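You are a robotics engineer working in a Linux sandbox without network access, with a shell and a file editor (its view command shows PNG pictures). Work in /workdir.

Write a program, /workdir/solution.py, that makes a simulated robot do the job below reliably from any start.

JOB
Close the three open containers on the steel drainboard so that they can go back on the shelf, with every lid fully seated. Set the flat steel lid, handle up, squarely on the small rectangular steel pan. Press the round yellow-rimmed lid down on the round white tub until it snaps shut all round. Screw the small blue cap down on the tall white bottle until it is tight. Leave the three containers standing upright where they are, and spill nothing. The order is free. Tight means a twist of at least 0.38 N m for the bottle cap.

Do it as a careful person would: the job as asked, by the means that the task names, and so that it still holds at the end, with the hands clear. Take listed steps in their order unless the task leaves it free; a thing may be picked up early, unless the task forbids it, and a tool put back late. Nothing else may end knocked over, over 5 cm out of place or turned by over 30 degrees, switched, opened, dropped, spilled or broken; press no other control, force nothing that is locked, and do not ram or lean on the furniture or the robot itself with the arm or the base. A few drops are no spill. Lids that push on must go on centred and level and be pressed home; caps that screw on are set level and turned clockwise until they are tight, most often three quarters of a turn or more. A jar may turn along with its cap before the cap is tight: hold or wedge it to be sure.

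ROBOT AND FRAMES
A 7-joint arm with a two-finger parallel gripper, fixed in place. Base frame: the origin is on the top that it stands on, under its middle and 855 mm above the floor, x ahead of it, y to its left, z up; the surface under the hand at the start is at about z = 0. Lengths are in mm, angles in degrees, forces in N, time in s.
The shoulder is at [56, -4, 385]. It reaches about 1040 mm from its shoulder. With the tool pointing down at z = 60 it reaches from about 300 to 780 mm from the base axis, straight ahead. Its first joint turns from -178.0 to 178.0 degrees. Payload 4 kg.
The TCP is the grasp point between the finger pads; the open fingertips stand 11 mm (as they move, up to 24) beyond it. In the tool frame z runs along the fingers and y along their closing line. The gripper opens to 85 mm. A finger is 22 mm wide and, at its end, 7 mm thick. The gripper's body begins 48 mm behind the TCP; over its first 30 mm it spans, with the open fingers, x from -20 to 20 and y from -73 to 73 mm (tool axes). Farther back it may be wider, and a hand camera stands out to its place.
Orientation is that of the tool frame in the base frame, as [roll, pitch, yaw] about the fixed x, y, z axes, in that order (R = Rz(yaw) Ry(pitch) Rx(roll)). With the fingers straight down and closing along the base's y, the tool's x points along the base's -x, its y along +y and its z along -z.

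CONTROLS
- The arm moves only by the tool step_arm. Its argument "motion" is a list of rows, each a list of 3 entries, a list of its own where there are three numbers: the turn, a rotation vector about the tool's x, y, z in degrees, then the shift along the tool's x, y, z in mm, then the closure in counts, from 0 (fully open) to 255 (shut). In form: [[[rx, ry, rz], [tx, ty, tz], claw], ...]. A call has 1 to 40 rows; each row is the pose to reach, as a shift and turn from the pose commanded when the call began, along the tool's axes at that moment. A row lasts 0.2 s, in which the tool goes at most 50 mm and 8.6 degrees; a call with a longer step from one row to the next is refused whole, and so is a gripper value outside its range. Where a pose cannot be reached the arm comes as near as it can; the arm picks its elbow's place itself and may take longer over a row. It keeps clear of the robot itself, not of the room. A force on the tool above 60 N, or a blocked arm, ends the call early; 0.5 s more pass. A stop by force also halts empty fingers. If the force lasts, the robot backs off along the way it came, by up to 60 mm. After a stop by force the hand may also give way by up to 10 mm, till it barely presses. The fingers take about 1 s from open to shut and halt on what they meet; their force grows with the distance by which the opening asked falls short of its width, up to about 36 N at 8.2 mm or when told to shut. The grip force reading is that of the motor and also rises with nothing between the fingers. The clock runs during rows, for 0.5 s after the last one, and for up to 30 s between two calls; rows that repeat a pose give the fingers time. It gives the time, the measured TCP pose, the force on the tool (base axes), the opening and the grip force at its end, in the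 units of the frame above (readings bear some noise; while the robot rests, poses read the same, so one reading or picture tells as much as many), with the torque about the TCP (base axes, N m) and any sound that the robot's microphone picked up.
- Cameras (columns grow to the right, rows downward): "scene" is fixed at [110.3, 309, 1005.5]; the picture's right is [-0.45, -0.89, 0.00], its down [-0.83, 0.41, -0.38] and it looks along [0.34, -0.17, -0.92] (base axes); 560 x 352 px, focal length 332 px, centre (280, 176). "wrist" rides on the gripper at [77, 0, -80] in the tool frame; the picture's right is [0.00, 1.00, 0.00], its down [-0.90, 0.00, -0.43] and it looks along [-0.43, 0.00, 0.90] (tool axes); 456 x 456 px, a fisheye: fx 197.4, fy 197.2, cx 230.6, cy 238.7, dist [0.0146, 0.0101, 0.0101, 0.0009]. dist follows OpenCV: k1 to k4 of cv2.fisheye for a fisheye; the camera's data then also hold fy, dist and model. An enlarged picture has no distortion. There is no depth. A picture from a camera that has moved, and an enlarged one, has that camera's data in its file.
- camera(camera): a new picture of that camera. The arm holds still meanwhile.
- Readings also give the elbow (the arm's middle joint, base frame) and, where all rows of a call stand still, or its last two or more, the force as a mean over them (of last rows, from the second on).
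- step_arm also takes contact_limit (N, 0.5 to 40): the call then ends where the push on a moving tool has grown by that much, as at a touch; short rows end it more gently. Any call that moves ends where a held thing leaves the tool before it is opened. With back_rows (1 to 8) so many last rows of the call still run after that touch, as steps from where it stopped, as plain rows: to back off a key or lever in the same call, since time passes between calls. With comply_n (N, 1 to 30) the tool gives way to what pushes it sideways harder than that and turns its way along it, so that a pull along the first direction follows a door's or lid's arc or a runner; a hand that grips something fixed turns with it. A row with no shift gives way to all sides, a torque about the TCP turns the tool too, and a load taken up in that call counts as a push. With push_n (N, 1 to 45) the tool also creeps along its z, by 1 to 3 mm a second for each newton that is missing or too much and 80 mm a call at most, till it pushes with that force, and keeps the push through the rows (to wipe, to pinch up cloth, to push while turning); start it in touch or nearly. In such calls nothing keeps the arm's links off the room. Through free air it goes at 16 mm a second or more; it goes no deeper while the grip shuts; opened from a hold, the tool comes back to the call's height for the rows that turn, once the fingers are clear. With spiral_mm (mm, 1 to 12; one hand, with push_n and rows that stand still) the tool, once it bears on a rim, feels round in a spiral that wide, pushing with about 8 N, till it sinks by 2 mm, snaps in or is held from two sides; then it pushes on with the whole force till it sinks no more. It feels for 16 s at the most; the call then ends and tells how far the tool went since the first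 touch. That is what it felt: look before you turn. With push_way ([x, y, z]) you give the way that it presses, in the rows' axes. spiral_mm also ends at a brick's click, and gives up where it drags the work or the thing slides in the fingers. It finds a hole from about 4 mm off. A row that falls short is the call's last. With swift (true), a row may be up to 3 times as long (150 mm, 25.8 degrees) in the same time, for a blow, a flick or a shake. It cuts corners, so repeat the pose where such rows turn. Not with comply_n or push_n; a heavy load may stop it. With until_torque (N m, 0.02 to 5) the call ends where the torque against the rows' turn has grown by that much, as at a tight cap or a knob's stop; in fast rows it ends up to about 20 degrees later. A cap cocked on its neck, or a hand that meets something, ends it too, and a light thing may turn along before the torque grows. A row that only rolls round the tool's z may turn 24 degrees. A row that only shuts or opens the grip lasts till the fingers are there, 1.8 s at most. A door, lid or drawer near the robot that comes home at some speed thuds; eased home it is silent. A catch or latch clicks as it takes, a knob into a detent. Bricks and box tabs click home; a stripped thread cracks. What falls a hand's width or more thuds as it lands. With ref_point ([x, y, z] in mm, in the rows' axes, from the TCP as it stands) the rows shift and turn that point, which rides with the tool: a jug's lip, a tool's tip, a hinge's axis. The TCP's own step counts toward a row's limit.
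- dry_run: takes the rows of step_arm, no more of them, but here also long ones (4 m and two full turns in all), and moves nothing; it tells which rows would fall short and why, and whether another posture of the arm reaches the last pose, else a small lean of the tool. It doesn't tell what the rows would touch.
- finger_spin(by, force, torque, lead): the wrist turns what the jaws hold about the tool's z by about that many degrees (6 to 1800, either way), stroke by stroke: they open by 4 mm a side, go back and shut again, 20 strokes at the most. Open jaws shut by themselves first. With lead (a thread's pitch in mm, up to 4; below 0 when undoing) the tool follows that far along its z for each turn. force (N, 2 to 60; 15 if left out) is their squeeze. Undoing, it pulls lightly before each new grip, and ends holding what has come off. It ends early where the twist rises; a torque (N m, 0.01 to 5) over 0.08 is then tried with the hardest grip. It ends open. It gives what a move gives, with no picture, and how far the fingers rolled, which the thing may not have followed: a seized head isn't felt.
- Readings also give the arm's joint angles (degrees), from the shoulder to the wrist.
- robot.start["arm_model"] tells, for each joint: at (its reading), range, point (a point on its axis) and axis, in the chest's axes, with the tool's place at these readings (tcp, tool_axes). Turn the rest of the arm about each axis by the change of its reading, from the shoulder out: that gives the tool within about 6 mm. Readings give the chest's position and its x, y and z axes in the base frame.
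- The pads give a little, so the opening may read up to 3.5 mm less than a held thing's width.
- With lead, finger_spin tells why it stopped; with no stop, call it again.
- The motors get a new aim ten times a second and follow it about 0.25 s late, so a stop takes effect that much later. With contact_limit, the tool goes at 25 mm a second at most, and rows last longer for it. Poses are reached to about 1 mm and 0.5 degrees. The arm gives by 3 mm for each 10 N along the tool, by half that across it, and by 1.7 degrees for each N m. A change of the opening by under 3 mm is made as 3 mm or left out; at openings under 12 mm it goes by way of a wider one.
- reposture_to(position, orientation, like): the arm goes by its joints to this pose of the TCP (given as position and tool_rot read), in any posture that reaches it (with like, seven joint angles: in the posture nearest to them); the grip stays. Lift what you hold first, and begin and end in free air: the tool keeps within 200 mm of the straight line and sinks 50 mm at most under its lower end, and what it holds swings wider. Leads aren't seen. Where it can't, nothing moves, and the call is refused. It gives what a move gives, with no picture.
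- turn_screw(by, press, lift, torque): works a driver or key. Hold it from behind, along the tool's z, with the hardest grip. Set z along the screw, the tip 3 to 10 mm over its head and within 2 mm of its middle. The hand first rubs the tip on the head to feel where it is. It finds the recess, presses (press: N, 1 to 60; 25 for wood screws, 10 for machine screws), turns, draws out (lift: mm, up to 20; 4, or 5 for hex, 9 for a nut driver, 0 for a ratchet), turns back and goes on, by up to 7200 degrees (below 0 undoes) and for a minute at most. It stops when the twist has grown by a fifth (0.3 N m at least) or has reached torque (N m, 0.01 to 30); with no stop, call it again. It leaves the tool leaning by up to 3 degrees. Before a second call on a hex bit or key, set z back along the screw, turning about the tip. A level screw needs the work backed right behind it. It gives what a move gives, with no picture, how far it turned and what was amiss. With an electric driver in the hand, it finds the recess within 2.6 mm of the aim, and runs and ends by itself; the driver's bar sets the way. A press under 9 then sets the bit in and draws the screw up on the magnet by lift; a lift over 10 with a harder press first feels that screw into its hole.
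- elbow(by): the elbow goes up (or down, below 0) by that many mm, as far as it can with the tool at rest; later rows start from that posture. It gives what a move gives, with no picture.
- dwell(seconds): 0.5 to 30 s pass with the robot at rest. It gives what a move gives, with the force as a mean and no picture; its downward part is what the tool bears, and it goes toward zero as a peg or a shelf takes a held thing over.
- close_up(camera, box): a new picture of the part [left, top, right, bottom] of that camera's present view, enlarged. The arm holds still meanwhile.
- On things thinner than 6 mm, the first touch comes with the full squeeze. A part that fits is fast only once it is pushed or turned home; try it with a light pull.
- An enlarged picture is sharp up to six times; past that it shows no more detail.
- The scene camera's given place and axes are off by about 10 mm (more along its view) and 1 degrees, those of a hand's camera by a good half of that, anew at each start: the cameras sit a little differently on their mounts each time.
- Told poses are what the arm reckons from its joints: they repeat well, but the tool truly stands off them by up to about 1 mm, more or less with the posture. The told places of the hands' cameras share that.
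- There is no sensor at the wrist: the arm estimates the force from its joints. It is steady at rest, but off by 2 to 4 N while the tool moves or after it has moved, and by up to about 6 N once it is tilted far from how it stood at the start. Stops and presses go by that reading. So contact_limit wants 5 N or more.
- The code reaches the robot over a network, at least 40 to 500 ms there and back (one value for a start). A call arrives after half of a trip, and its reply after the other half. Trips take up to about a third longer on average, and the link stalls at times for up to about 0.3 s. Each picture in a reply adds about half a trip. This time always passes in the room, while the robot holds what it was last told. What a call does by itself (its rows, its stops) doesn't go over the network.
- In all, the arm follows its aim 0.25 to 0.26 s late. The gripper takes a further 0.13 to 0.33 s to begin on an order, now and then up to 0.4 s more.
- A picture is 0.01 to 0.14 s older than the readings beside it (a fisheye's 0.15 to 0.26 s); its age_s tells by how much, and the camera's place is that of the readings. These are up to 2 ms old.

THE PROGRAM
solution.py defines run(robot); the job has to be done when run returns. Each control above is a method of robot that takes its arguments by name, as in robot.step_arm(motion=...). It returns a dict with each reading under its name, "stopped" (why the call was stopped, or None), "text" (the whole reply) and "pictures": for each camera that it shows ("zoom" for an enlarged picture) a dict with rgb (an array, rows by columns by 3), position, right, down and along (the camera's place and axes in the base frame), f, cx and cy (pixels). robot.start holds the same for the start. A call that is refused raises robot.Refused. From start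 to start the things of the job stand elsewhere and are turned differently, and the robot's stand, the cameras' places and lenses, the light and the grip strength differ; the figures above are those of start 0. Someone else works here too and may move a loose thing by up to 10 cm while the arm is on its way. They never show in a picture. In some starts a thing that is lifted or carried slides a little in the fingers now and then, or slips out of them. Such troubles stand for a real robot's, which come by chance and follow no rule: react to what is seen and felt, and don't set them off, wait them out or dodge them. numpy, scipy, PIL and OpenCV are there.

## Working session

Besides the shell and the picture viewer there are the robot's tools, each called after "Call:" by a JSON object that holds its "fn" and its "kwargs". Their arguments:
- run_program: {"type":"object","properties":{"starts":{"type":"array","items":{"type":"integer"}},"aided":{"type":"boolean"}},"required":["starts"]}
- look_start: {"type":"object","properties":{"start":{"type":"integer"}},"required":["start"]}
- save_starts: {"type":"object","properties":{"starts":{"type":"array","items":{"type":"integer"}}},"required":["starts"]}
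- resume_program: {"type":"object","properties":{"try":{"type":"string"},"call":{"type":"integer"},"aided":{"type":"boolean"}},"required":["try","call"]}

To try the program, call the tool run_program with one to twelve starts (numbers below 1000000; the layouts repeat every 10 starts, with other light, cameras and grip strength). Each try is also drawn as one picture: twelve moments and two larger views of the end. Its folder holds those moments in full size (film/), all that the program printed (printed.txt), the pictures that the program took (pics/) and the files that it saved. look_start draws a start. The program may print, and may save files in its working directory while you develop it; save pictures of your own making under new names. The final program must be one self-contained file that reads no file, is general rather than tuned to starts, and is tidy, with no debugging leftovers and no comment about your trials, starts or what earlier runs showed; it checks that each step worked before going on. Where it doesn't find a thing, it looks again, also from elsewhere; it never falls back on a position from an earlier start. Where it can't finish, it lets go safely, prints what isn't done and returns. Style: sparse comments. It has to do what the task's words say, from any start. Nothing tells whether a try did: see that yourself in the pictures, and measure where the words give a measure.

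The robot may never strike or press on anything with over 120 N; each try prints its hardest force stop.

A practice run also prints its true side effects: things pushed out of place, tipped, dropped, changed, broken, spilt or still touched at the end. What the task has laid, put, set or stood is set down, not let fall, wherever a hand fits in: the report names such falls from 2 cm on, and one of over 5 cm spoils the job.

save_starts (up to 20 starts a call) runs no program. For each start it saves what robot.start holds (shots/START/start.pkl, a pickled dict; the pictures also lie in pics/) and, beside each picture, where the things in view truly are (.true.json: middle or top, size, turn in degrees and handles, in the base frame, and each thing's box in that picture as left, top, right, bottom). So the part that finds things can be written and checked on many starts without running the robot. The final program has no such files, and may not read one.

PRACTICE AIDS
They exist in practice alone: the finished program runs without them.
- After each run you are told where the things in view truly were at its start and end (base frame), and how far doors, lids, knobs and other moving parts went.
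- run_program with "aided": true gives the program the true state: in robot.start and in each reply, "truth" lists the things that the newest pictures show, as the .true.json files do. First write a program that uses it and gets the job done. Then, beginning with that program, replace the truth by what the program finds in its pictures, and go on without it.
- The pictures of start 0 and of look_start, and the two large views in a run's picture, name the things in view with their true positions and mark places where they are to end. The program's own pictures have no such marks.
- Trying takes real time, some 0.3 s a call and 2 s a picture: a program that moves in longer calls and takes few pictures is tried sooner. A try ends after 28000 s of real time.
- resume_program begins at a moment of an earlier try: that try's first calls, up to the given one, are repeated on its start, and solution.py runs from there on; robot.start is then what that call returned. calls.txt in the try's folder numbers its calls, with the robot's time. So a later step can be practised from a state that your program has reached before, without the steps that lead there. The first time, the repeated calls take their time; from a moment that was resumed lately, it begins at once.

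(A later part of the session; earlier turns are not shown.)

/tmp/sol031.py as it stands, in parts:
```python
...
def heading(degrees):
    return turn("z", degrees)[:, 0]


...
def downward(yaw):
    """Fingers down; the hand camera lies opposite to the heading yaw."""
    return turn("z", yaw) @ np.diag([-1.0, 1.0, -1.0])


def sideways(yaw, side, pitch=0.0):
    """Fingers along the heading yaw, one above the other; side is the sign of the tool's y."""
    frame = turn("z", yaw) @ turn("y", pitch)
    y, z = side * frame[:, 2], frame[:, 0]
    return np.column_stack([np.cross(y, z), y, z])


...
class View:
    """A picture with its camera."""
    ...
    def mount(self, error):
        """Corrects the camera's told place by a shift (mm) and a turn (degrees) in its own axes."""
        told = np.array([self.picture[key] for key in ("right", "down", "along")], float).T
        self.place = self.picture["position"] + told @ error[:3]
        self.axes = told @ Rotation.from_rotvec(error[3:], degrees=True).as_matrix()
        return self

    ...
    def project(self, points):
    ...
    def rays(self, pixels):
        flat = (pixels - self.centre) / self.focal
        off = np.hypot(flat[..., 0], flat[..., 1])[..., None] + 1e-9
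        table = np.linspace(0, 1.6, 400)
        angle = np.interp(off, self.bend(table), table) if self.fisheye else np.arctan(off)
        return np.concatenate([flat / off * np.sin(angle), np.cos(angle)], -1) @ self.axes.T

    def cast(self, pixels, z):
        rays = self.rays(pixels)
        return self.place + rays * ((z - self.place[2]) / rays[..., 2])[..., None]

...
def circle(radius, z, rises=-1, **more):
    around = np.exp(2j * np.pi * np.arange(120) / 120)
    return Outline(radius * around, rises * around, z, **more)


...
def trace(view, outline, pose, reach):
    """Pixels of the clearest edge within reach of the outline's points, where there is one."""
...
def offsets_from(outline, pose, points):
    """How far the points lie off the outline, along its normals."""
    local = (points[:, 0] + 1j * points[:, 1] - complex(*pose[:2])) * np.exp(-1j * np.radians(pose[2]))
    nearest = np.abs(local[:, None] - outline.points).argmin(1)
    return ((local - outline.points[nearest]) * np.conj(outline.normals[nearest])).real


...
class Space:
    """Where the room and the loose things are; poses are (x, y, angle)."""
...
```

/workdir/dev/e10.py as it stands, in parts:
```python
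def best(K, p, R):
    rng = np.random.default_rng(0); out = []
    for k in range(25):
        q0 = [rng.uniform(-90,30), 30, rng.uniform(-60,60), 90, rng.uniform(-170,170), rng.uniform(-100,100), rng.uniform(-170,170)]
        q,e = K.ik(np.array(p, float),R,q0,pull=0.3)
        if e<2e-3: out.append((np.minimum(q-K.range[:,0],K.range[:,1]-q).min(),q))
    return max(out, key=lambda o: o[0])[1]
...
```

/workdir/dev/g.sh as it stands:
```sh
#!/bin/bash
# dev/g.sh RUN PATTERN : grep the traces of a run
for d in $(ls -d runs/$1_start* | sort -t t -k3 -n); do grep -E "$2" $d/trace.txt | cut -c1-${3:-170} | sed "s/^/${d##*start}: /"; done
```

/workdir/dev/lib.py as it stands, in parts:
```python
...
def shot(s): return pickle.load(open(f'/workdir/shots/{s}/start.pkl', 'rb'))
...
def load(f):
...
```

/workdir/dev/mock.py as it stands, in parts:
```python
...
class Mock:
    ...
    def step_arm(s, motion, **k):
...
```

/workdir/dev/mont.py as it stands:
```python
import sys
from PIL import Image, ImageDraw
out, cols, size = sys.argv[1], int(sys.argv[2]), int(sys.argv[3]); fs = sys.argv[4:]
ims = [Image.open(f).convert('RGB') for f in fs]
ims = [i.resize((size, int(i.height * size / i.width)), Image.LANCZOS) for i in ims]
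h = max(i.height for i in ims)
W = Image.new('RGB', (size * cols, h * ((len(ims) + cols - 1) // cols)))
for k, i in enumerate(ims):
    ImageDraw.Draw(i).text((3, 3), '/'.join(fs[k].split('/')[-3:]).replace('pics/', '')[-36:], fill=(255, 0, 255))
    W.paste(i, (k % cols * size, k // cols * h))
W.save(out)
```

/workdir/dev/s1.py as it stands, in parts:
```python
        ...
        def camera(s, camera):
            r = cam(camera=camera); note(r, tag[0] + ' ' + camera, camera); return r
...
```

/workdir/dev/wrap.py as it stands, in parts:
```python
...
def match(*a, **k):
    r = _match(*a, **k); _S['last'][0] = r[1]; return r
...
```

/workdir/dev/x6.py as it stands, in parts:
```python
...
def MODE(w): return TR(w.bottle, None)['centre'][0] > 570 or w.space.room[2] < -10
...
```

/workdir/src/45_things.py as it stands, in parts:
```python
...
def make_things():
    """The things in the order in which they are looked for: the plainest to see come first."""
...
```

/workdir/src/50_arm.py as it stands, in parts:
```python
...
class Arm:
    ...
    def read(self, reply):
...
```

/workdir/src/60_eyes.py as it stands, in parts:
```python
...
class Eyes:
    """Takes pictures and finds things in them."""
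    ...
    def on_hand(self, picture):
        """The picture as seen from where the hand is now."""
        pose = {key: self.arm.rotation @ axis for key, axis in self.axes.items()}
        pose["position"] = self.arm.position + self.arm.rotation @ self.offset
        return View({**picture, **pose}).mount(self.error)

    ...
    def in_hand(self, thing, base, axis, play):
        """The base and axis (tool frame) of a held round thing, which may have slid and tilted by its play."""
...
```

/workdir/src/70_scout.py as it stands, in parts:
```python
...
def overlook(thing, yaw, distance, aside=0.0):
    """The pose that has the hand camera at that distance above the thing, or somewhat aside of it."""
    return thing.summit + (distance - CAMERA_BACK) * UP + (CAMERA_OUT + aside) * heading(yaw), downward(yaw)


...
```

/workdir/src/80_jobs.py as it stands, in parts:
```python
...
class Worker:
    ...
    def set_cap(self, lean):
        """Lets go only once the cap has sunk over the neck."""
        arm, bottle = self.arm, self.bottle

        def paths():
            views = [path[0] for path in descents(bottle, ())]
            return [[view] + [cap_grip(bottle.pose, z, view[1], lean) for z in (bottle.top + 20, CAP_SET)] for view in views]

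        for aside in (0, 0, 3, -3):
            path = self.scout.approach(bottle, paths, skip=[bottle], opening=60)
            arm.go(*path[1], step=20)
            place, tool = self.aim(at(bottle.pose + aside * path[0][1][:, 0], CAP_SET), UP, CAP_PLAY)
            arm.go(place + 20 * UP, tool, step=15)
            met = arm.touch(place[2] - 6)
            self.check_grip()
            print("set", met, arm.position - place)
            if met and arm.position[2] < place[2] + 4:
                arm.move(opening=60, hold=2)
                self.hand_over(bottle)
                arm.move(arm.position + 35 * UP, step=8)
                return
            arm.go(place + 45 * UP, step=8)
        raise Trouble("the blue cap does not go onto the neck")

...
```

```bash
cd /workdir && python - <<'E'
exec(open('/workdir/dev/lib.py').read())
L=pickle.load(open('runs/035_start22/log.pkl','rb'))
for e in L:
    if e['call'] in (231,261,316):
        print(e['call'],e['name'],e['guess'],e['position'],Rotation.from_matrix(e['rotation']).as_euler('xyz',degrees=True)); print({k:(v['centre'],v['yaw'],v.get('tilt')) for k,v in e['truth'].items()})
E
ls runs/035_start22/film runs/035_start22/pics | head -80 | tr '\n' ' '
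```

```text
231 pan [563.44 408.9  114.  ] [601.6 341.9 245.2] [-179.7   -0.3  120.1]
runs/035_start22/film: 00_0s.png 01_50s.png 02_90s.png 03_151s.png 04_237s.png 05_338s.png 06_520s.png 07_684s.png 08_843s.png 09_1038s.png 10_1216s.png 11_1439s.png  runs/035_start22/pics: 000_scene.json 000_scene.png 000_wrist.json 000_wrist.png 005_wrist.json 005_wrist.png 010_wrist.json 010_wrist.png 018_wrist.json 018_wrist.png 033_wrist.json 033_wrist.png 041_wrist.json 041_wrist.png 045_wrist.json 045_wrist.png 052_zoom.json 052_zoom.png 057_zoom.json 057_zoom.png 066_zoom.json 066_zoom.png 075_zoom.json 075_zoom.png 081_zoom.json 081_zoom.png 085_zoom.json 085_zoom.png 094_zoom.json 094_zoom.png 095_wrist.json 095_wrist.png 099_zoom.json 099_zoom.png 109_zoom.json 109_zoom.png 110_wrist.json 110_wrist.png 114_zoom.json 114_zoom.png 121_zoom.json 121_zoom.png 130_zoom.json 130_zoom.png 136_zoom.json 136_zoom.png 145_zoom.json 145_zoom.png 146_zoom.json 146_zoom.png 153_zoom.json 153_zoom.png 173_zoom.json 173_zoom.png 174_zoom.json 174_zoom.png 176_zoom.json 176_zoom.png 184_wrist.json 184_wrist.png 190_zoom.json 190_zoom.png 191_wrist.json 191_wrist.png 199_zoom.json Traceback (most recent call last):
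  File "<stdin>", line 5, in <module>
KeyError: 'yaw'
```

```bash
cd /workdir && python - <<'E'
exec(open('/workdir/dev/lib.py').read())
L=pickle.load(open('runs/035_start22/log.pkl','rb'))
for e in L:
    if e['call'] in (231,261,316):
        print(e['call'],e['name'],e['guess'],e['position'],Rotation.from_matrix(e['rotation']).as_euler('xyz',degrees=True)); print({k:(v.get('centre'),v.get('yaw'),v.get('tilt')) for k,v in e['truth'].items() if 'pan' in k or 'bottle' in k or 'tub' in k})
        Image.fromarray(e['pic']['rgb']).save(f"/tmp/p{e['call']}.png")
E
python dev/mont.py /tmp/m.png 3 450 /tmp/p231.png /tmp/p261.png /tmp/p316.png runs/035_start22/film/06_520s.png runs/035_start22/film/07_684s.png
```

```text
231 pan [563.44 408.9  114.  ] [601.6 341.9 245.2] [-179.7   -0.3  120.1]
{'steel pan lid': ([244.0, 455.0, 18.0], -101.0, 0), 'sixth size steel pan': ([564.0, 412.0, 33.0], 114.0, 0), 'soda crystals tub': ([445.0, 181.0, 54.0], 57.0, 0), 'pot detergent bottle': ([581.0, 68.0, 119.0], -91.0, 0), 'bottle cap': ([280.0, 230.0, 9.0], -90.0, 0)}
261 pan [563.2  412.24 113.61] [427.2 427.2 184.5] [180.    0.   -6.6]
{'steel pan lid': ([427.0, 427.0, 149.0], -7.0, 1), 'sixth size steel pan': ([564.0, 412.0, 33.0], 114.0, 0), 'soda crystals tub': ([445.0, 181.0, 54.0], 57.0, 0), 'pot detergent bottle': ([581.0, 68.0, 119.0], -91.0, 0), 'bottle cap': ([280.0, 230.0, 9.0], -90.0, 0)}
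316 pan [518.69 431.86 108.  ] [464.4 486.3 244.8] [-179.7    0.1  -45. ]
{'steel pan lid': ([519.0, 432.0, 82.0], -69.0, 0), 'sixth size steel pan': ([564.0, 413.0, 33.0], 114.0, 0), 'soda crystals tub': ([445.0, 181.0, 54.0], 57.0, 0), 'pot detergent bottle': ([581.0, 68.0, 119.0], -91.0, 0), 'bottle cap': ([280.0, 230.0, 9.0], -90.0, 0)}
```

View /tmp/m.png

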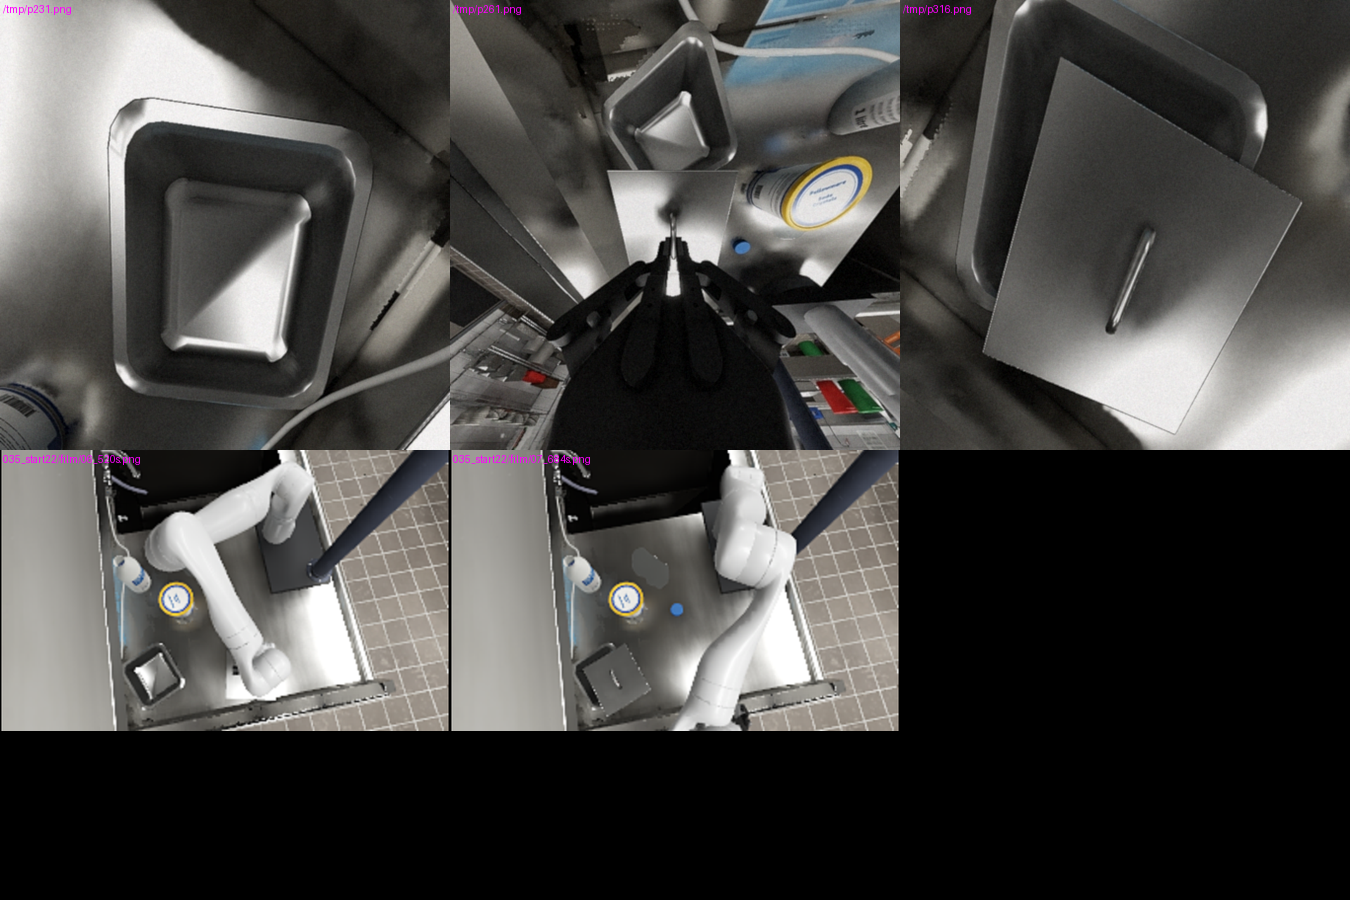

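```bash
cd /workdir && cat > solution.py <<'E'
def run(robot):
    s = robot.start
    print(s["text"][:900])
    for dz in (70, 10, 5):
        n = 3
        r = robot.step_arm(motion=[[[0,0,0],[0,0,dz*(k+1)/n],255] for k in range(n)]+[[[0,0,0],[0,0,dz],255]], contact_limit=10) if dz==70 else robot.dwell(seconds=0.5)
        print(r["text"][:900])
        if dz==10: break
E
```

```text
(no output)
```

Call:
{"fn": "resume_program", "kwargs": {"try": "035_start22", "call": 263}}

```text
start 22: the program ran to its end; ended at 553 s after 2 calls; force stops 0; side effects: pan lid is still touched; picture: runs/037_start22/film.png
truly, at the start (base frame, mm): steel pan lid middle [244.0, 455.0, 18.0], turned -101.0 degrees; sixth size steel pan middle [564.0, 412.0, 33.0], turned 114.0 degrees; soda crystals tub middle [445.0, 181.0, 54.0], turned 57.0 degrees; pot detergent bottle middle [581.0, 68.0, 119.0], turned -91.0 degrees; bottle cap middle [280.0, 230.0, 9.0], turned -90.0 degrees
truly, at the end (base frame, mm): steel pan lid middle [564.0, 412.0, 82.0], turned -67.0 degrees; sixth size steel pan middle [564.0, 412.0, 33.0], turned 114.0 degrees; soda crystals tub middle [445.0, 181.0, 54.0], turned 57.0 degrees; pot detergent bottle middle [581.0, 68.0, 119.0], turned -91.0 degrees; lid middle [445.0, 181.0, 106.0], turned -74.0 degrees; bottle cap middle [280.0, 230.0, 9.0], turned -90.0 degrees
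truly, parts that move: left swing spout turns from -70 (shut) to 70 (open) degrees: -38 at the start, -38 to -38 on the way, -38 at the end; left mixer hot tap turns from 0 (shut) to 120 (open) degrees: 0 at the start, 0 to 0 on the way, 0 at the end; left mixer cold tap turns from 0 (shut) to 120 (open) degrees: 0 at the start, 0 to 0 on the way, 0 at the end
time: 547.3
position: [563.9, 412.1, 185.6]
tool_rot: [-180.0, -0.1, -66.9]
wrist_force: [1.2, 2.0, -0.7]
wrist_torque: [-0.33, 0.25, -0.21]
width: 8.0
grasp_force: 26.4
joint angles: [36.6, 58.5, -6.7, 52.5, 6.1, 69.3, -109.2]
elbow: [351.0, 208.9, 606.0]
joints allow a turn about the tool's z of: [80.0, -310.0]
chest position: [0.1, 0.1, 384.7]
chest axes: [[1.0, 0.0, 0.0], [0.0, 1.0, 0.0], [0.0, 0.0, 1.0]]
time: 551.1
position: [563.6, 412.0, 117.5]
tool_rot: [180.0, -0.2, -66.8]
wrist_force: [0.2, 1.3, 3.2]
wrist_torque: [-0.3, 0.28, -0.17]
width: 7.6
grasp_force: 26.7
joint angles: [37.0, 63.1, -5.8, 55.5, 6.1, 61.7, -109.2]
elbow: [363.1, 220.9, 576.1]
joints allow a turn about the tool's z of: [90.0, -310.0]
chest position: [0.1, 0.1, 384.7]
chest axes: [[1.0, 0.0, 0.0001], [0.0, 1.0, 0.0], [-0.0001, 0.0, 1.0]]
time: 552.5
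position: [563.6, 412.0, 117.5]
tool_rot: [180.0, -0.2, -66.8]
wrist_force: [0.4, 1.6, 3.0]
mean force: [0.35, 1.43, 3.13]
wrist_torque: [-0.32, 0.29, -0.18]
width: 7.6
grasp_force: 26.5
joint angles: [37.0, 63.1, -5.8, 55.5, 6.0, 61.7, -109.2]
elbow: [363.1, 220.9, 576.1]
chest position: [0.1, 0.1, 384.7]
chest axes: [[1.0, 0.0, 0.0001], [0.0, 1.0, 0.0], [-0.0001, 0.0, 1.0]]
```

```bash
cd /workdir && python - <<'E'
exec(open('/workdir/dev/lib.py').read())
import re
for f in sorted(glob.glob('runs/03[1-5]_*/log.pkl')+glob.glob('runs/02[23]_*/log.pkl')):
    out=[]
    for e in pickle.load(open(f,'rb')):
        t=e['truth'].get('steel pan lid')
        if e['name']=='pan' and t and t['centre'][2]>100:
            out.append((e['call'],((np.array(t['centre'])-e['position'])@e['rotation']-[0,0,19]).round(0).tolist(),t['tilt']))
    print(f[5:-8],out[:1],out[-1:] if len(out)>1 else '')
E
```

```text
022_start0 [] 
023_start0 [(638, [1.0, -1.0, 1.0], 0)] 
023_start1 [(417, [-1.0, -0.0, -0.0], 1)] 
031_start0 [(284, [1.0, -0.0, 1.0], 0)] [(627, [-0.0, 0.0, 1.0], 0)]
031_start1 [(439, [3.0, 1.0, 11.0], 2)] 
031_start11 [(353, [3.0, 6.0, -2.0], 36)] 
031_start18 [(369, [-0.0, -1.0, 1.0], 5)] 
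031_start2 [(303, [2.0, 0.0, 10.0], 1)] 
031_start3 [(463, [1.0, -1.0, 1.0], 0)] 
031_start4 [(299, [0.0, 0.0, 11.0], 1)] 
031_start5 [(536, [-0.0, -0.0, 7.0], 1)] 
031_start6 [(518, [-1.0, -0.0, 1.0], 1)] 
031_start7 [(260, [1.0, 0.0, 1.0], 0)] 
031_start8 [(374, [1.0, -1.0, 7.0], 0)] 
031_start9 [(328, [-0.0, -0.0, 1.0], 0)] 
035_start0 [(254, [-0.0, 0.0, 1.0], 0)] 
035_start1 [(239, [0.0, 1.0, -0.0], 1)] 
035_start11 [(319, [-0.0, 0.0, 0.0], 0)] 
035_start18 [(475, [1.0, 1.0, 7.0], 0)] 
035_start22 [(261, [-0.0, 0.0, 16.0], 1)] 
035_start27 [(428, [3.0, -1.0, -0.0], 1)] 
035_start29 [(537, [0.0, 0.0, 4.0], 1)] 
035_start3 [(293, [0.0, 0.0, 1.0], 0)] 
035_start38 [(260, [0.0, 1.0, -0.0], 0)] 
035_start4 [(301, [0.0, -1.0, 2.0], 1)] 
035_start5 [(283, [1.0, -0.0, 5.0], 2)] 
035_start6 [(373, [-1.0, -0.0, 1.0], 0)] 
```

```bash
cd /workdir && grep -nE "^(15[0-9]|16[0-3]) " runs/035_start29/calls.txt; cat > dev/p1.py <<'E'
import numpy as np
from scipy.spatial.transform import Rotation
np.set_printoptions(precision=1, suppress=True, linewidth=200)
def state(robot, r, tag):
    T = {t['name']: t for t in robot.camera(camera='wrist').get('truth', [])}
    R = Rotation.from_euler('xyz', r['tool_rot'], degrees=True).as_matrix(); p = np.array(r['position'])
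    l, t = T.get('lid'), T.get('soda crystals tub')
    print(tag, 'p', p, 'w', r['width'], 'F', r['wrist_force'], 'lid in tool', l and (np.array(l['centre']) - p) @ R, l and (l['centre'], l['tilt']), 'tub', t and t['centre'], r.get('stopped'))
    return R
def line(robot, d, n, w, rot=(0, 0, 0), **k):
    c = int(round(255 * (1 - w / 85)))
    return robot.step_arm(motion=[[(np.array(rot) * min(i + 1, n) / n).tolist(), (np.array(d, float) * min(i + 1, n) / n).tolist(), c] for i in range(n + 1)], **k)
def run(robot):
    R = state(robot, robot.start, 'start'); print(R[2])
    exec(MODE)
E
cat dev/p1.py > solution.py; echo 'MODE = """state(robot, line(robot, (0,0,-22), 2, 16), "fast"); state(robot, line(robot, (0,0,-10), 2, 16), "more")"""' >> solution.py
```

```text
150:150 260.8 s step_arm
151:151 260.8 s close_up
152:152 260.9 s close_up
153:153 264.2 s step_arm
154:154 264.2 s close_up
155:155 266.3 s step_arm
156:156 268.8 s step_arm
157:157 270.8 s step_arm
158:158 272.5 s step_arm
159:159 277.9 s step_arm
160:160 279.0 s step_arm
161:161 279.1 s camera
162:162 280.7 s step_arm
163:163 283.9 s reposture_to
```

Call:
{"fn": "resume_program", "kwargs": {"try": "035_start29", "call": 158, "aided": true}}

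```text
start 29: the program ran to its end; ended at 275 s after 5 calls; force stops 0; side effects: none; picture: runs/038_start29/film.png
truly, at the start (base frame, mm): steel pan lid middle [385.0, 153.0, 18.0], turned 69.0 degrees; sixth size steel pan middle [559.0, -30.0, 33.0], turned 20.0 degrees; soda crystals tub middle [383.0, -192.0, 54.0], turned 167.0 degrees; pot detergent bottle middle [291.0, -390.0, 119.0], turned -92.0 degrees; bottle cap middle [290.0, -35.0, 9.0], turned -135.0 degrees
truly, at the end (base frame, mm): steel pan lid middle [385.0, 153.0, 18.0], turned 69.0 degrees; sixth size steel pan middle [559.0, -30.0, 33.0], turned 20.0 degrees; soda crystals tub middle [386.0, -177.0, 54.0], turned 170.0 degrees; pot detergent bottle middle [291.0, -390.0, 119.0], turned -92.0 degrees; lid middle [385.0, -181.0, 110.0], turned 122.0 degrees; bottle cap middle [290.0, -35.0, 9.0], turned -135.0 degrees
start p [ 392.7 -121.3  128.4] w 16.0 F [0.8, 2.6, -1.4] lid in tool [ 9.7  4.4 72. ] ([383.0, -192.0, 114.0], 9) tub [383.0, -191.0, 54.0] None
[ 0.  -1.  -0.1]
fast p [392.6 -99.  132. ] w 16.0 F [-0.1, 1.8, -1.2] lid in tool [ 7.6 10.3 84.3] ([385.0, -181.0, 110.0], 5) tub [386.0, -177.0, 54.0] None
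more p [392.6 -89.2 133.5] w 16.0 F [1.8, 2.6, -0.8] lid in tool [ 7.6 10.4 94.2] ([385.0, -181.0, 110.0], 5) tub [386.0, -177.0, 54.0] None
```

```bash
cd /workdir && cat dev/p1.py > solution.py; echo 'MODE = """state(robot, line(robot, (0,0,-45), 1, 16), "fast")"""' >> solution.py
```

```text
(no output)
```

Call:
{"fn": "resume_program", "kwargs": {"try": "035_start29", "call": 158, "aided": true}}

```text
start 29: the program ran to its end; ended at 273 s after 3 calls; force stops 0; side effects: none; picture: runs/039_start29/film.png
truly, at the start (base frame, mm): steel pan lid middle [385.0, 153.0, 18.0], turned 69.0 degrees; sixth size steel pan middle [559.0, -30.0, 33.0], turned 20.0 degrees; soda crystals tub middle [383.0, -192.0, 54.0], turned 167.0 degrees; pot detergent bottle middle [291.0, -390.0, 119.0], turned -92.0 degrees; bottle cap middle [290.0, -35.0, 9.0], turned -135.0 degrees
truly, at the end (base frame, mm): steel pan lid middle [385.0, 153.0, 18.0], turned 69.0 degrees; sixth size steel pan middle [559.0, -30.0, 33.0], turned 20.0 degrees; soda crystals tub middle [383.0, -191.0, 54.0], turned 167.0 degrees; pot detergent bottle middle [291.0, -390.0, 119.0], turned -92.0 degrees; lid middle [383.0, -191.0, 107.0], turned 119.0 degrees; bottle cap middle [290.0, -35.0, 9.0], turned -135.0 degrees
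start p [ 392.7 -121.3  128.4] w 16.0 F [0.8, 2.6, -1.4] lid in tool [ 9.7  4.4 72. ] ([383.0, -192.0, 114.0], 9) tub [383.0, -191.0, 54.0] None
[ 0.  -1.  -0.1]
fast p [392.1 -76.5 135.4] w 16.0 F [-1.3, 1.7, -1.3] lid in tool [  9.1  12.  117.4] ([383.0, -191.0, 107.0], 0) tub [383.0, -191.0, 54.0] None
```

```bash
cd /workdir && cat > dev/v2.py <<'E'
exec(open('/workdir/dev/lib.py').read())
# python dev/v2.py RUN name reach [n per start]: sights with the true outline
run,name,reach=sys.argv[1],sys.argv[2],int(sys.argv[3]); n=int(sys.argv[4]) if len(sys.argv)>4 else 1
NAMES = {'blue cap': 'bottle cap', 'yellow lid': 'lid', 'bottle': 'pot detergent bottle', 'tub': 'soda crystals tub', 'pan': 'sixth size steel pan', 'steel lid': 'steel pan lid'}
T={t.name:t for t in make_things()}[name]; ims=[]
for f in sorted(glob.glob(f'runs/{run}*/log.pkl'),key=lambda f:int(f.split('start')[1].split('/')[0])):
    s=int(f.split('start')[1].split('/')[0])
    log=pickle.load(open(f,'rb'))
    for e in [e for e in log if e['reach']==reach and e['name']==name][:n]:
        v=View(e['pic']).mount(e['error']); im=e['pic']['rgb'].copy(); t=e['truth'][NAMES[name]]
        for o in T.fine:
            P=complex(*t['centre'][:2])+o.points[::3]*np.exp(1j*np.radians(t['yaw']))
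            for q in v.project(np.column_stack([P.real,P.imag,np.full(len(P),o.z+e['foot'])])): cv2.circle(im,tuple(int(x) for x in q),1,(255,0,0),-1)
        cv2.putText(im,f"{s}:{e['call']}",(5,25),0,0.8,(0,255,0),2); ims.append(cv2.resize(im,(380,380)))
while len(ims)%4: ims.append(ims[0]*0)
Image.fromarray(np.vstack([np.hstack(ims[i:i+4]) for i in range(0,len(ims),4)])).save('/tmp/v2.png')
E
python dev/v2.py 035 tub 12; dev/g.sh 035 'sight tub r12'
```

```text
0:   [145] t250 sight tub r12 ok sc 0.50 sh 0.95 err [0.4 0.5 0. ] z 54.0 tilt 0 cam 230
1:   [136] t259 sight tub r12 ok sc 0.49 sh 0.88 err [-3.  -1.9 -0. ] z 54.0 tilt 0 cam 231
3:   [151] t284 sight tub r12 ok sc 0.37 sh 0.78 err [ 3.  -0.3  0. ] z 54.0 tilt 0 cam 230
4:   [129] t224 sight tub r12 ok sc 0.49 sh 0.86 err [-1.4 -0.8 -0. ] z 54.0 tilt 0 cam 230
5:   [162] t318 sight tub r12 ok sc 0.41 sh 0.67 err [-2.1 -2.8  0. ] z 54.0 tilt 0 cam 230
6:   [146] t273 sight tub r12 ok sc 0.42 sh 0.52 err [ 5.6 -4.7 -0. ] z 54.0 tilt 0 cam 230
6:   [158] t294 sight tub r12 ok sc 0.42 sh 0.49 err [ 5.6 -4.9 -0. ] z 54.0 tilt 0 cam 230
6:   [171] t317 sight tub r12 ok sc 0.42 sh 0.50 err [ 6.3 -5.3 -0. ] z 54.0 tilt 0 cam 230
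6:   [266] t496 sight tub r12 ok sc 0.49 sh 0.70 err [3.8 1.9 0. ] z 54.0 tilt 0 cam 230
11:   [195] t345 sight tub r12 ok sc 0.53 sh 0.90 err [-0.8 -1.1 -0. ] z 54.0 tilt 0 cam 230
18:   [180] t304 sight tub r12 ok sc 0.40 sh 0.61 err [-3.2  3.1 -0. ] z 54.0 tilt 0 cam 230
22:   [140] t282 sight tub r12 ok sc 0.51 sh 1.00 err [-0.1  1.1 -0. ] z 54.0 tilt 0 cam 230
27:   [140] t249 sight tub r12 ok sc 0.42 sh 0.57 err [-6.7 -4.6 -0. ] z 54.0 tilt 0 cam 230
27:   [161] t293 sight tub r12 ok sc 0.40 sh 0.57 err [-8.  -2.7 -0. ] z 54.0 tilt 0 cam 230
27:   [181] t330 sight tub r12 ok sc 0.41 sh 0.57 err [-6.  -4.4 -0. ] z 54.0 tilt 0 cam 230
27:   [275] t506 sight tub r12 ok sc 0.39 sh 0.80 err [-3.8 -2.7  0. ] z 54.0 tilt 0 cam 230
29:   [151] t261 sight tub r12 ok sc 0.34 sh 0.59 err [-2.4  3.   0. ] z 54.0 tilt 0 cam 230
38:   [152] t295 sight tub r12 ok sc 0.41 sh 0.85 err [ 0.   2.6 -0. ] z 54.0 tilt 0 cam 230
```

View /tmp/v2.png

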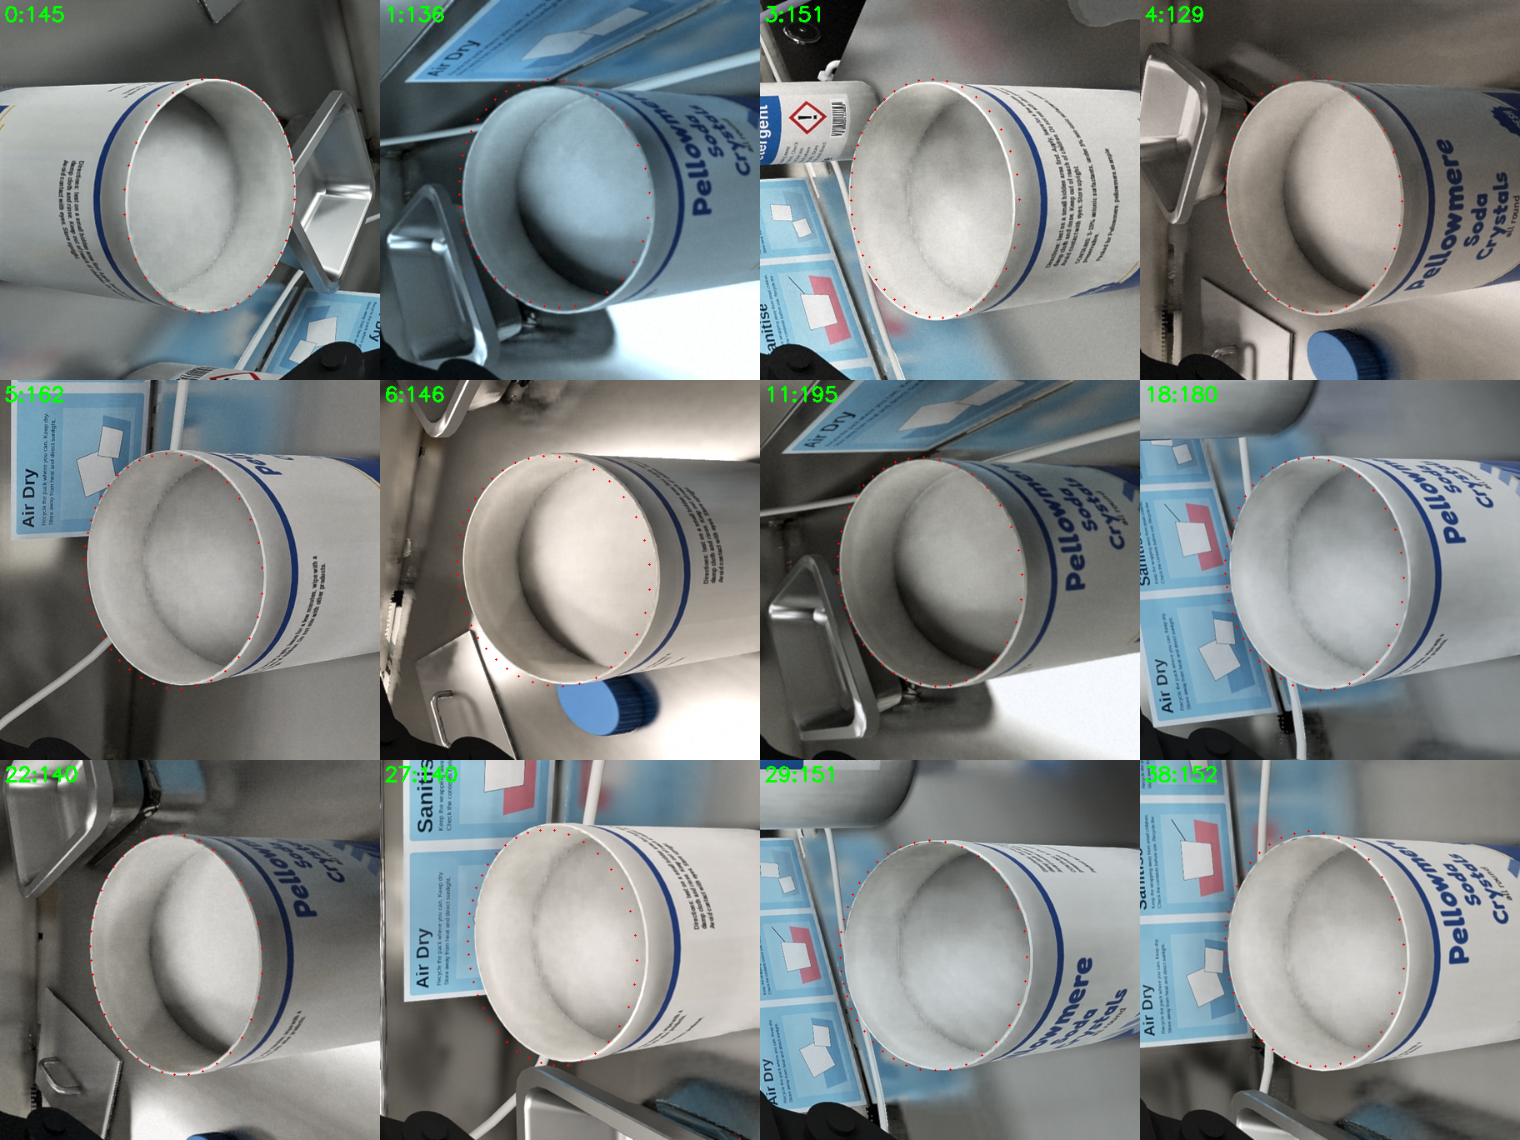

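```bash
cd /workdir && cat > dev/c3.py <<'E'
exec(open('/workdir/dev/lib.py').read())
NAMES = {'blue cap': 'bottle cap', 'yellow lid': 'lid', 'bottle': 'pot detergent bottle', 'tub': 'soda crystals tub', 'pan': 'sixth size steel pan', 'steel lid': 'steel pan lid'}
TH={t.name:t for t in make_things()}
for f in sorted(glob.glob(f'runs/{sys.argv[1]}*/log.pkl'),key=lambda f:int(f.split('start')[1].split('/')[0])):
    s=int(f.split('start')[1].split('/')[0]); log=[e for e in pickle.load(open(f,'rb')) if e['reach'] in (12,30) and e['name'] in ('tub','yellow lid','blue cap') and e['foot']==0 and e['truth'][NAMES[e['name']]]['tilt']==0][:30]
    E=[]
    for e in log:
        v=View(e['pic']).mount(e['error']); T=TH[e['name']]; t=e['truth'][NAMES[e['name']]]; o=T.fine[0]
        pose,sc=match([v],[o],t['centre'],12,1.5); px=trace(v,o,pose,2.5)
        if sc>0.3 and len(px)>40: E.append((v,o,px,(*t['centre'][:2],0)))
    def mis(g): return np.concatenate([offsets_from(o,np.add(p,(g[6],g[7],0)),v.mount(g[:6]).cast(px,o.z+g[8])) for v,o,px,p in E]+[g[6:]*3])
    g0=np.r_[log[0]['error'],0,0,0]; r=least_squares(mis,g0,loss='soft_l1')
    print(s,len(E),'cal',g0[:6],'best',r.x,'res',np.abs(mis(g0)).mean().round(2),np.abs(r.fun).mean().round(2))
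E
python dev/c3.py 035
```

```text
0 12 cal [-2.7   2.17 -7.93  0.04  0.25 -0.03] best [-3.79  2.52 -7.39  0.13  0.45  0.3  -0.13  0.32 -0.41] res 0.57 0.5
1 11 cal [-4.18  1.67  7.94  0.27 -0.18  0.12] best [-4.12  0.52  9.28  0.28 -0.18 -0.19 -0.83  0.34 -2.12] res 1.18 0.63
3 14 cal [  4.38   3.85 -11.32  -0.53   0.11   0.65] best [  7.18   3.75 -10.72  -0.55  -0.22  -0.11  -0.41  -0.79  -0.42] res 1.35 0.61
4 11 cal [ 1.04  0.49 -4.57  0.08  0.13 -0.02] best [ 2.59  0.82 -4.13  0.29 -0.31 -0.02 -0.64  0.06 -0.41] res 0.79 0.58
5 16 cal [ 5.61 -1.71  3.89  0.44 -0.07 -0.82] best [ 5.93 -1.48  3.96  0.44 -0.51 -0.04 -0.55 -0.2   0.17] res 0.9 0.41
6 28 cal [-5.53 -1.43  6.55 -0.26  0.3  -0.92] best [-5.96 -0.83  8.09  0.01 -0.17  0.1   0.22 -0.36 -0.81] res 1.39 0.61
11 12 cal [ 0.88 -3.08  9.16  0.06  0.18  0.13] best [ 2.18 -2.91 10.07  0.37 -0.14  0.14 -0.21 -0.29 -0.66] res 0.81 0.48
18 13 cal [-2.46 -0.28 -7.95 -0.65 -0.35 -0.24] best [-3.18  0.22 -6.5  -0.37 -0.39  0.31  0.03  0.08 -1.49] res 0.96 0.53
22 13 cal [ -0.17   2.15 -14.84  -0.69   0.3    0.2 ] best [  2.6    3.62 -14.49  -0.3   -0.29   0.08  -0.21   0.51  -0.03] res 0.68 0.49
27 18 cal [ 6.35 -0.74 -5.41  0.59  0.09 -0.11] best [ 4.01 -0.13 -4.66  0.85  0.12  1.04 -1.43  0.3  -0.74] res 2.21 0.84
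29 9 cal [ 2.15  7.4  10.71  0.18 -0.09 -0.01] best [ 0.96  7.74 12.12  0.26 -0.04  0.21  0.1  -0.86 -1.51] res 1.19 0.54
38 11 cal [-3.43 -2.86 -8.58 -0.38 -0.08 -0.3 ] best [-3.74 -2.26 -7.44 -0.14 -0.02 -0.59  0.42  0.11 -0.84] res 0.82 0.42
```

```bash
cd /workdir && cat > dev/c4.py <<'E'
exec(open('/workdir/dev/lib.py').read())
class R: start=shot(0)
arm=Arm(R,Space([])); eyes=Eyes(R,arm); lid=make_things()[0]; lid.pose=np.zeros(3)
small=dict(eyes.lens,rgb=np.zeros((4,4,3)))
def view(p,Rm,err):
    arm.position,arm.rotation=p,Rm; eyes.error=err; return eyes.on_hand(small)
D={'old':[(0,400,0,0),(0,220,0,0),(120,220,0,0),(240,220,0,0),(200,400,0,0)],
 'lat':[(0,400,0,0),(0,220,0,0),(0,220,0,130),(120,220,0,0),(120,220,0,-130),(240,220,0,0),(200,400,0,0)],
 'lat5':[(0,400,0,0),(0,220,0,130),(120,220,0,-130),(240,220,0,0),(200,400,0,0)],
 'lat6':[(0,400,0,0),(0,220,0,130),(0,220,0,-130),(180,220,0,130),(180,220,0,-130),(180,400,0,0)],
 'near':[(0,400,0,0),(0,170,0,0),(0,170,0,110),(120,170,0,0),(120,170,0,-110),(240,170,0,0),(200,400,0,0)],
 'near6':[(0,400,0,0),(0,170,0,110),(0,170,0,-110),(180,170,0,110),(180,170,0,-110),(180,400,0,0)],
 'near8':[(0,400,0,0),(0,170,0,0),(0,170,0,110),(0,170,0,-110),(180,170,0,0),(180,170,0,110),(180,170,0,-110),(180,400,0,0)]}
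rng=np.random.default_rng(0)
for name,des in D.items():
    out=[]
    for k in range(14):
        err=np.r_[rng.normal(size=3)*[3.5,3.5,8],rng.normal(size=3)*0.5]; E=[]; b=rng.normal(size=3)*0.5
        for yaw,d,a,s in des:
            p,Rm=overlook(lid,yaw,d,a); p=p+s*heading(yaw+90)
            tv=view(p+b+rng.normal(size=3)*0.3,Rm@Rotation.from_rotvec(rng.normal(size=3)*0.06,degrees=True).as_matrix(),err); v=view(p,Rm,np.zeros(6))
            for o in LID_RINGS:
                P=np.column_stack([o.points.real,o.points.imag,np.full(120,o.z)])[::3]; E.append((v,o,tv.project(P)+rng.normal(size=(40,2))*0.15))
        def misfit(g): return np.r_[np.concatenate([offsets_from(o,(*g[6:],0),v.mount(g[:6]).cast(px,o.z)) for v,o,px in E]),g[:3]/2/1.7,g[3:6]*5/1.7]
        g=least_squares(misfit,np.zeros(8)).x[:6]; row=[]
        for p,Rm,pt in ((at((0,0),25),downward(0),at((0,0),18)),(at((-69,0),120),sideways(0,1,11),at((0,0),110)),(at((-69,0),230),sideways(0,1,8),at((0,0),107)),(*overlook(lid,0,210),lid.summit)):
            px=view(p,Rm,err).project(pt); v=view(p,Rm,g); ray=v.rays(px); d=pt-v.place
            row.append(np.linalg.norm(d-ray*(d@ray)))
        out.append(row+[abs(g[2]-err[2])])
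    print(name,np.sqrt(np.mean(np.square(out),0)))
E
python dev/c4.py
```

```text
old [0.96 0.89 1.38 0.28 0.39]
lat [0.58 0.47 0.54 0.25 0.54]
lat5 [0.65 0.52 0.62 0.33 0.43]
lat6 [0.58 0.47 0.42 0.32 0.52]
near [0.48 0.37 0.45 0.19 0.45]
near6 [0.49 0.36 0.44 0.26 0.52]
near8 [0.48 0.35 0.42 0.2  0.49]
```

```bash
cd /workdir && sed -i "s/^    print(s,len(E)/    B[s]=r.x[:6]; pickle.dump(B,open('\/tmp\/best.pkl','wb'))\n    print(s,len(E)/; s/^TH=/B={}\nTH=/" dev/c3.py && python dev/c3.py 035 >/dev/null && cat > dev/h4.py <<'E'
exec(open('/workdir/dev/lib.py').read())
B=pickle.load(open('/tmp/best.pkl','rb')); cap=make_things()[1]
class R: start=shot(0)
arm=Arm(R,Space([])); eyes=Eyes(R,arm)
for f in sorted(glob.glob('runs/035_*/log.pkl'),key=lambda f:int(f.split('start')[1].split('/')[0])):
    s=int(f.split('start')[1].split('/')[0])
    L=[e for e in pickle.load(open(f,'rb')) if e['reach']=='hand' and e['name']==cap.name]
    for e in L[:1]+L[4:5]:
        arm.position,arm.rotation=e['position'],e['rotation']; row=[]
        for err in (e['error'],B[s]):
          for play in ([10,3,10,0,0,0],[10,1,10,0,0,0]):
            eyes.close_up=lambda *a: View(e['pic']).mount(err)
            b,a=eyes.in_hand(cap,e['base'],e['axis'],np.array(play,float))
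            row.append(((arm.position+arm.rotation@(b+a*9)-e['truth']['bottle cap']['centre'])@arm.rotation).round(1))
        print(s,*row,'nominal',((arm.position+arm.rotation@(e['base']+e['axis']*9)-e['truth']['bottle cap']['centre'])@arm.rotation).round(1))
E
python dev/h4.py
```

```text
0 [-0.2  0.6  0.2] [-0.2  0.4  0.3] [-0.6 -0.3  0.7] [-0.6 -0.2  0.7] nominal [0.9 0.  1.1]
1 [ 0.  -0.7 -0.7] [-0.  -0.7 -0.7] [ 0.4 -0.4  1.1] [ 0.5 -0.6  1. ] nominal [ 0.8 -1.3 -0.2]
3 [-0.6 -3.  -0.3] [-0.7 -2.  -0.4] [-0.9 -0.8  0.1] [-0.9 -0.8  0. ] nominal [-0.3 -1.   0.7]
3 [-0.  -1.9  0.1] [ 0.5 -1.2 -0.7] [-0.3  0.3  0.6] [-0.3  0.3  0.6] nominal [ 0.4 -0.2 -0.2]
4 [-0.8  0.2 -0.1] [-0.7  0.2 -0.1] [-0.9  0.9  0.5] [-0.9  0.7  0.5] nominal [-0.5 -0.3  5. ]
5 [-1.3  0.9 -0.9] [-1.3  0.6 -0.8] [-1.4 -0.1 -1. ] [-1.4 -0.1 -0.9] nominal [-1.  -0.4 -0.1]
6 [-0.4  1.6 -0.2] [ 0.2  0.6 -1. ] [-1.3 -0.3  1.3] [-1.5 -0.3  1.6] nominal [-0.1 -0.4  0.3]
6 [-0.   1.9 -0.4] [ 0.6  0.5 -1.3] [-0.9 -0.   1.1] [-1.  -0.1  1.2] nominal [ 0.1 -0.5  0.3]
11 [-0.2  0.1 -0.7] [-0.2  0.  -0.7] [-0.3  0.7  0.5] [-0.2  0.6  0.4] nominal [-0.2 -0.   0.3]
18 [-0.8  1.1  0.2] [-0.5  0.7 -0.2] [-1.4  0.   1.7] [-1.4  0.   1.6] nominal [-0.6 -0.3  1.9]
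22 [-0.6 -0.7  1. ] [-0.6 -0.7  1. ] [-1.3  0.8  1.3] [-1.2  0.6  1.2] nominal [ 0.7 -0.4  1.6]
27 [-2.1  2.   0.1] [-2.3  1.8  0.4] [-2.4 -0.9  1. ] [-1.9 -0.1  0.3] nominal [-1.4  0.9  0.7]
38 [-0.8 -0.2 -0.3] [-0.8 -0.2 -0.4] [-1.3 -0.2  0.7] [-1.2 -0.3  0.7] nominal [-0.8 -0.7  0. ]
```

```bash
cd /workdir && grep -nE "^(47[6-9]|48[0-8]) " runs/035_start6/calls.txt; cat > solution.py <<'E'
def run(robot):
    print(robot.start["text"][:900])
    robot.camera(camera="scene")
E
```

```text
476:476 883.1 s step_arm
477:477 889.3 s step_arm
478:478 891.4 s step_arm
479:479 893.3 s step_arm
480:480 895.5 s step_arm
481:481 897.8 s step_arm
482:482 899.1 s step_arm
483:483 901.2 s reposture_to
484:484 902.8 s step_arm
485:485 904.3 s reposture_to
486:486 905.6 s reposture_to
487:487 906.8 s step_arm
488:488 907.0 s camera
```

Call:
{"fn": "resume_program", "kwargs": {"try": "035_start6", "call": 492}}

```text
start 6: the program ran to its end; ended at 910 s after 1 calls; force stops 0; side effects: none; picture: runs/040_start6/film.png
truly, at the start (base frame, mm): steel pan lid middle [121.0, 349.0, 18.0], turned 54.0 degrees; sixth size steel pan middle [543.0, 432.0, 33.0], turned -29.0 degrees; soda crystals tub middle [394.0, 219.0, 54.0], turned -178.0 degrees; pot detergent bottle middle [544.0, 170.0, 119.0], turned 141.0 degrees
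truly, at the end (base frame, mm): steel pan lid middle [544.0, 433.0, 83.0], turned -28.0 degrees; sixth size steel pan middle [543.0, 432.0, 33.0], turned -29.0 degrees; soda crystals tub middle [396.0, 211.0, 54.0], turned -176.0 degrees; pot detergent bottle middle [544.0, 169.0, 119.0], turned 139.0 degrees; lid middle [394.0, 216.0, 110.0], turned -61.0 degrees; bottle cap middle [280.0, 229.0, 9.0], turned -90.0 degrees
truly, parts that move: left swing spout turns from -70 (shut) to 70 (open) degrees: -38 at the start, -38 to -38 on the way, -38 at the end; left mixer hot tap turns from 0 (shut) to 120 (open) degrees: 0 at the start, 0 to 0 on the way, 0 at the end; left mixer cold tap turns from 0 (shut) to 120 (open) degrees: 0 at the start, 0 to 0 on the way, 0 at the end
time: 909.5
position: [311.6, 141.0, 399.6]
tool_rot: [-179.9, 25.0, -178.1]
wrist_force: [-0.5, -1.0, -0.3]
wrist_torque: [0.22, -0.24, -0.03]
width: 64.3
grasp_force: 0.0
joint angles: [59.4, -15.7, 8.0, 126.0, 25.7, 55.5, 118.4]
elbow: [7.0, -100.1, 790.0]
joints allow a turn about the tool's z of: [290.0, -120.0]
chest position: [-0.1, 0.1, 384.8]
chest axes: [[1.0, 0.0, 0.0], [0.0, 1.0, 0.0], [0.0, 0.0, 1.0]]
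```

```bash
cd /workdir && sed -n 40,53p runs/035_start6/trace.txt | cut -c1-160; sed -n 84,88p runs/035_start6/trace.txt | cut -c1-200; python - <<'E'
exec(open('/workdir/dev/lib.py').read())
L=pickle.load(open('runs/035_start6/log.pkl','rb'))
for e in (L[-1],): print({k:v.get('centre') for k,v in e['truth'].items() if k in('lid','soda crystals tub')})
E
```

```text
[259] t486 lay_lid
  [266] t496 sight tub r12 ok sc 0.49 sh 0.70 err [3.8 1.9 0. ] z 54.0 tilt 0 cam 230
  [267] in hand yellow lid: shift [0.9 2.3 0.3] tilt 8 true 10 err [0.5 2.  0.3] w 9.1
  [271] in hand yellow lid: shift [0.2 2.2 0.3] tilt 11 true 13 err [ 0.3  2.7 -0.2] w 9.1
laid [-0.1 -0.5  0.9] [ 1.7 -2.8  3.8] None
hooked [-0.2 -8.4 -0.2] [1.3 0.7 2.6] 9.6
  == laid [  1.  -0. 110.] tilt 3 tub moved [-2.  0.  0.]
[278] t518 press_lid
  [286] t534 sight yellow lid r30 ok sc 0.59 sh 0.91 err [ 0.2 -0.8  0. ] z 110.0 tilt 3 cam 251
  [300] step_arm ['heard: snap'] None [373.4, 253.2, 150.3] 0.0
slope [ 0.1 -0.1  0. ]
tub True [111.  111.2 111.2 110.9 111.2 111.  111.1]
  [349] t668 sight pan r30 ok sc 0.46 sh 0.93 err [-0.  -0.7  1.3] z 33.0 tilt 0 cam 245
[349] t668 take_plate
Trouble: the arm was stopped: the arm was blocked (arm near the robot's body); the commanded pose is now the measured one
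[485] t904 survey
  search {'yellow lid': (1, 'tub'), 'blue cap': (1, None), 'tub': (1, None), 'pan': (1, None), 'steel lid': (12, 'pan'), 'bottle': (5, None)} [ 661.5 -136.7    2. ]
  [525] t969 sight bottle r30 ok sc 0.56 sh 0.95 err [-0.5 -0.6  0. ] z 119.0 tilt 0 cam 298
[525] t969 take_cap
{'soda crystals tub': [395.0, 218.0, 54.0], 'lid': [395.0, 217.0, 107.0]}
```

Call:
{"fn": "resume_program", "kwargs": {"try": "035_start6", "call": 484}}

```text
start 6: the program ran to its end; ended at 900 s after 1 calls; force stops 0; side effects: none; picture: runs/041_start6/film.png
truly, at the start (base frame, mm): steel pan lid middle [121.0, 349.0, 18.0], turned 54.0 degrees; sixth size steel pan middle [543.0, 432.0, 33.0], turned -29.0 degrees; soda crystals tub middle [394.0, 219.0, 54.0], turned -178.0 degrees; pot detergent bottle middle [544.0, 170.0, 119.0], turned 141.0 degrees
truly, at the end (base frame, mm): steel pan lid middle [544.0, 433.0, 83.0], turned -28.0 degrees; sixth size steel pan middle [543.0, 432.0, 33.0], turned -29.0 degrees; soda crystals tub middle [396.0, 211.0, 54.0], turned -176.0 degrees; pot detergent bottle middle [544.0, 169.0, 119.0], turned 139.0 degrees; lid middle [394.0, 216.0, 110.0], turned -61.0 degrees; bottle cap middle [280.0, 229.0, 9.0], turned -90.0 degrees
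truly, parts that move: left swing spout turns from -70 (shut) to 70 (open) degrees: -38 at the start, -38 to -38 on the way, -38 at the end; left mixer hot tap turns from 0 (shut) to 120 (open) degrees: 0 at the start, 0 to 0 on the way, 0 at the end; left mixer cold tap turns from 0 (shut) to 120 (open) degrees: 0 at the start, 0 to 0 on the way, 0 at the end
time: 899.5
position: [302.8, 370.5, 399.7]
tool_rot: [-179.7, 25.2, 162.3]
wrist_force: [-1.0, -2.0, 0.3]
wrist_torque: [0.3, -0.21, 0.18]
width: 64.3
grasp_force: 0.0
joint angles: [77.7, 18.2, 5.3, 91.2, 24.7, 72.8, 81.6]
elbow: [93.0, 127.9, 784.0]
joints allow a turn about the tool's z of: [10.0, -100.0]
chest position: [-0.1, 0.1, 384.8]
chest axes: [[1.0, 0.0, 0.0], [0.0, 1.0, 0.0], [0.0, 0.0, 1.0]]
```

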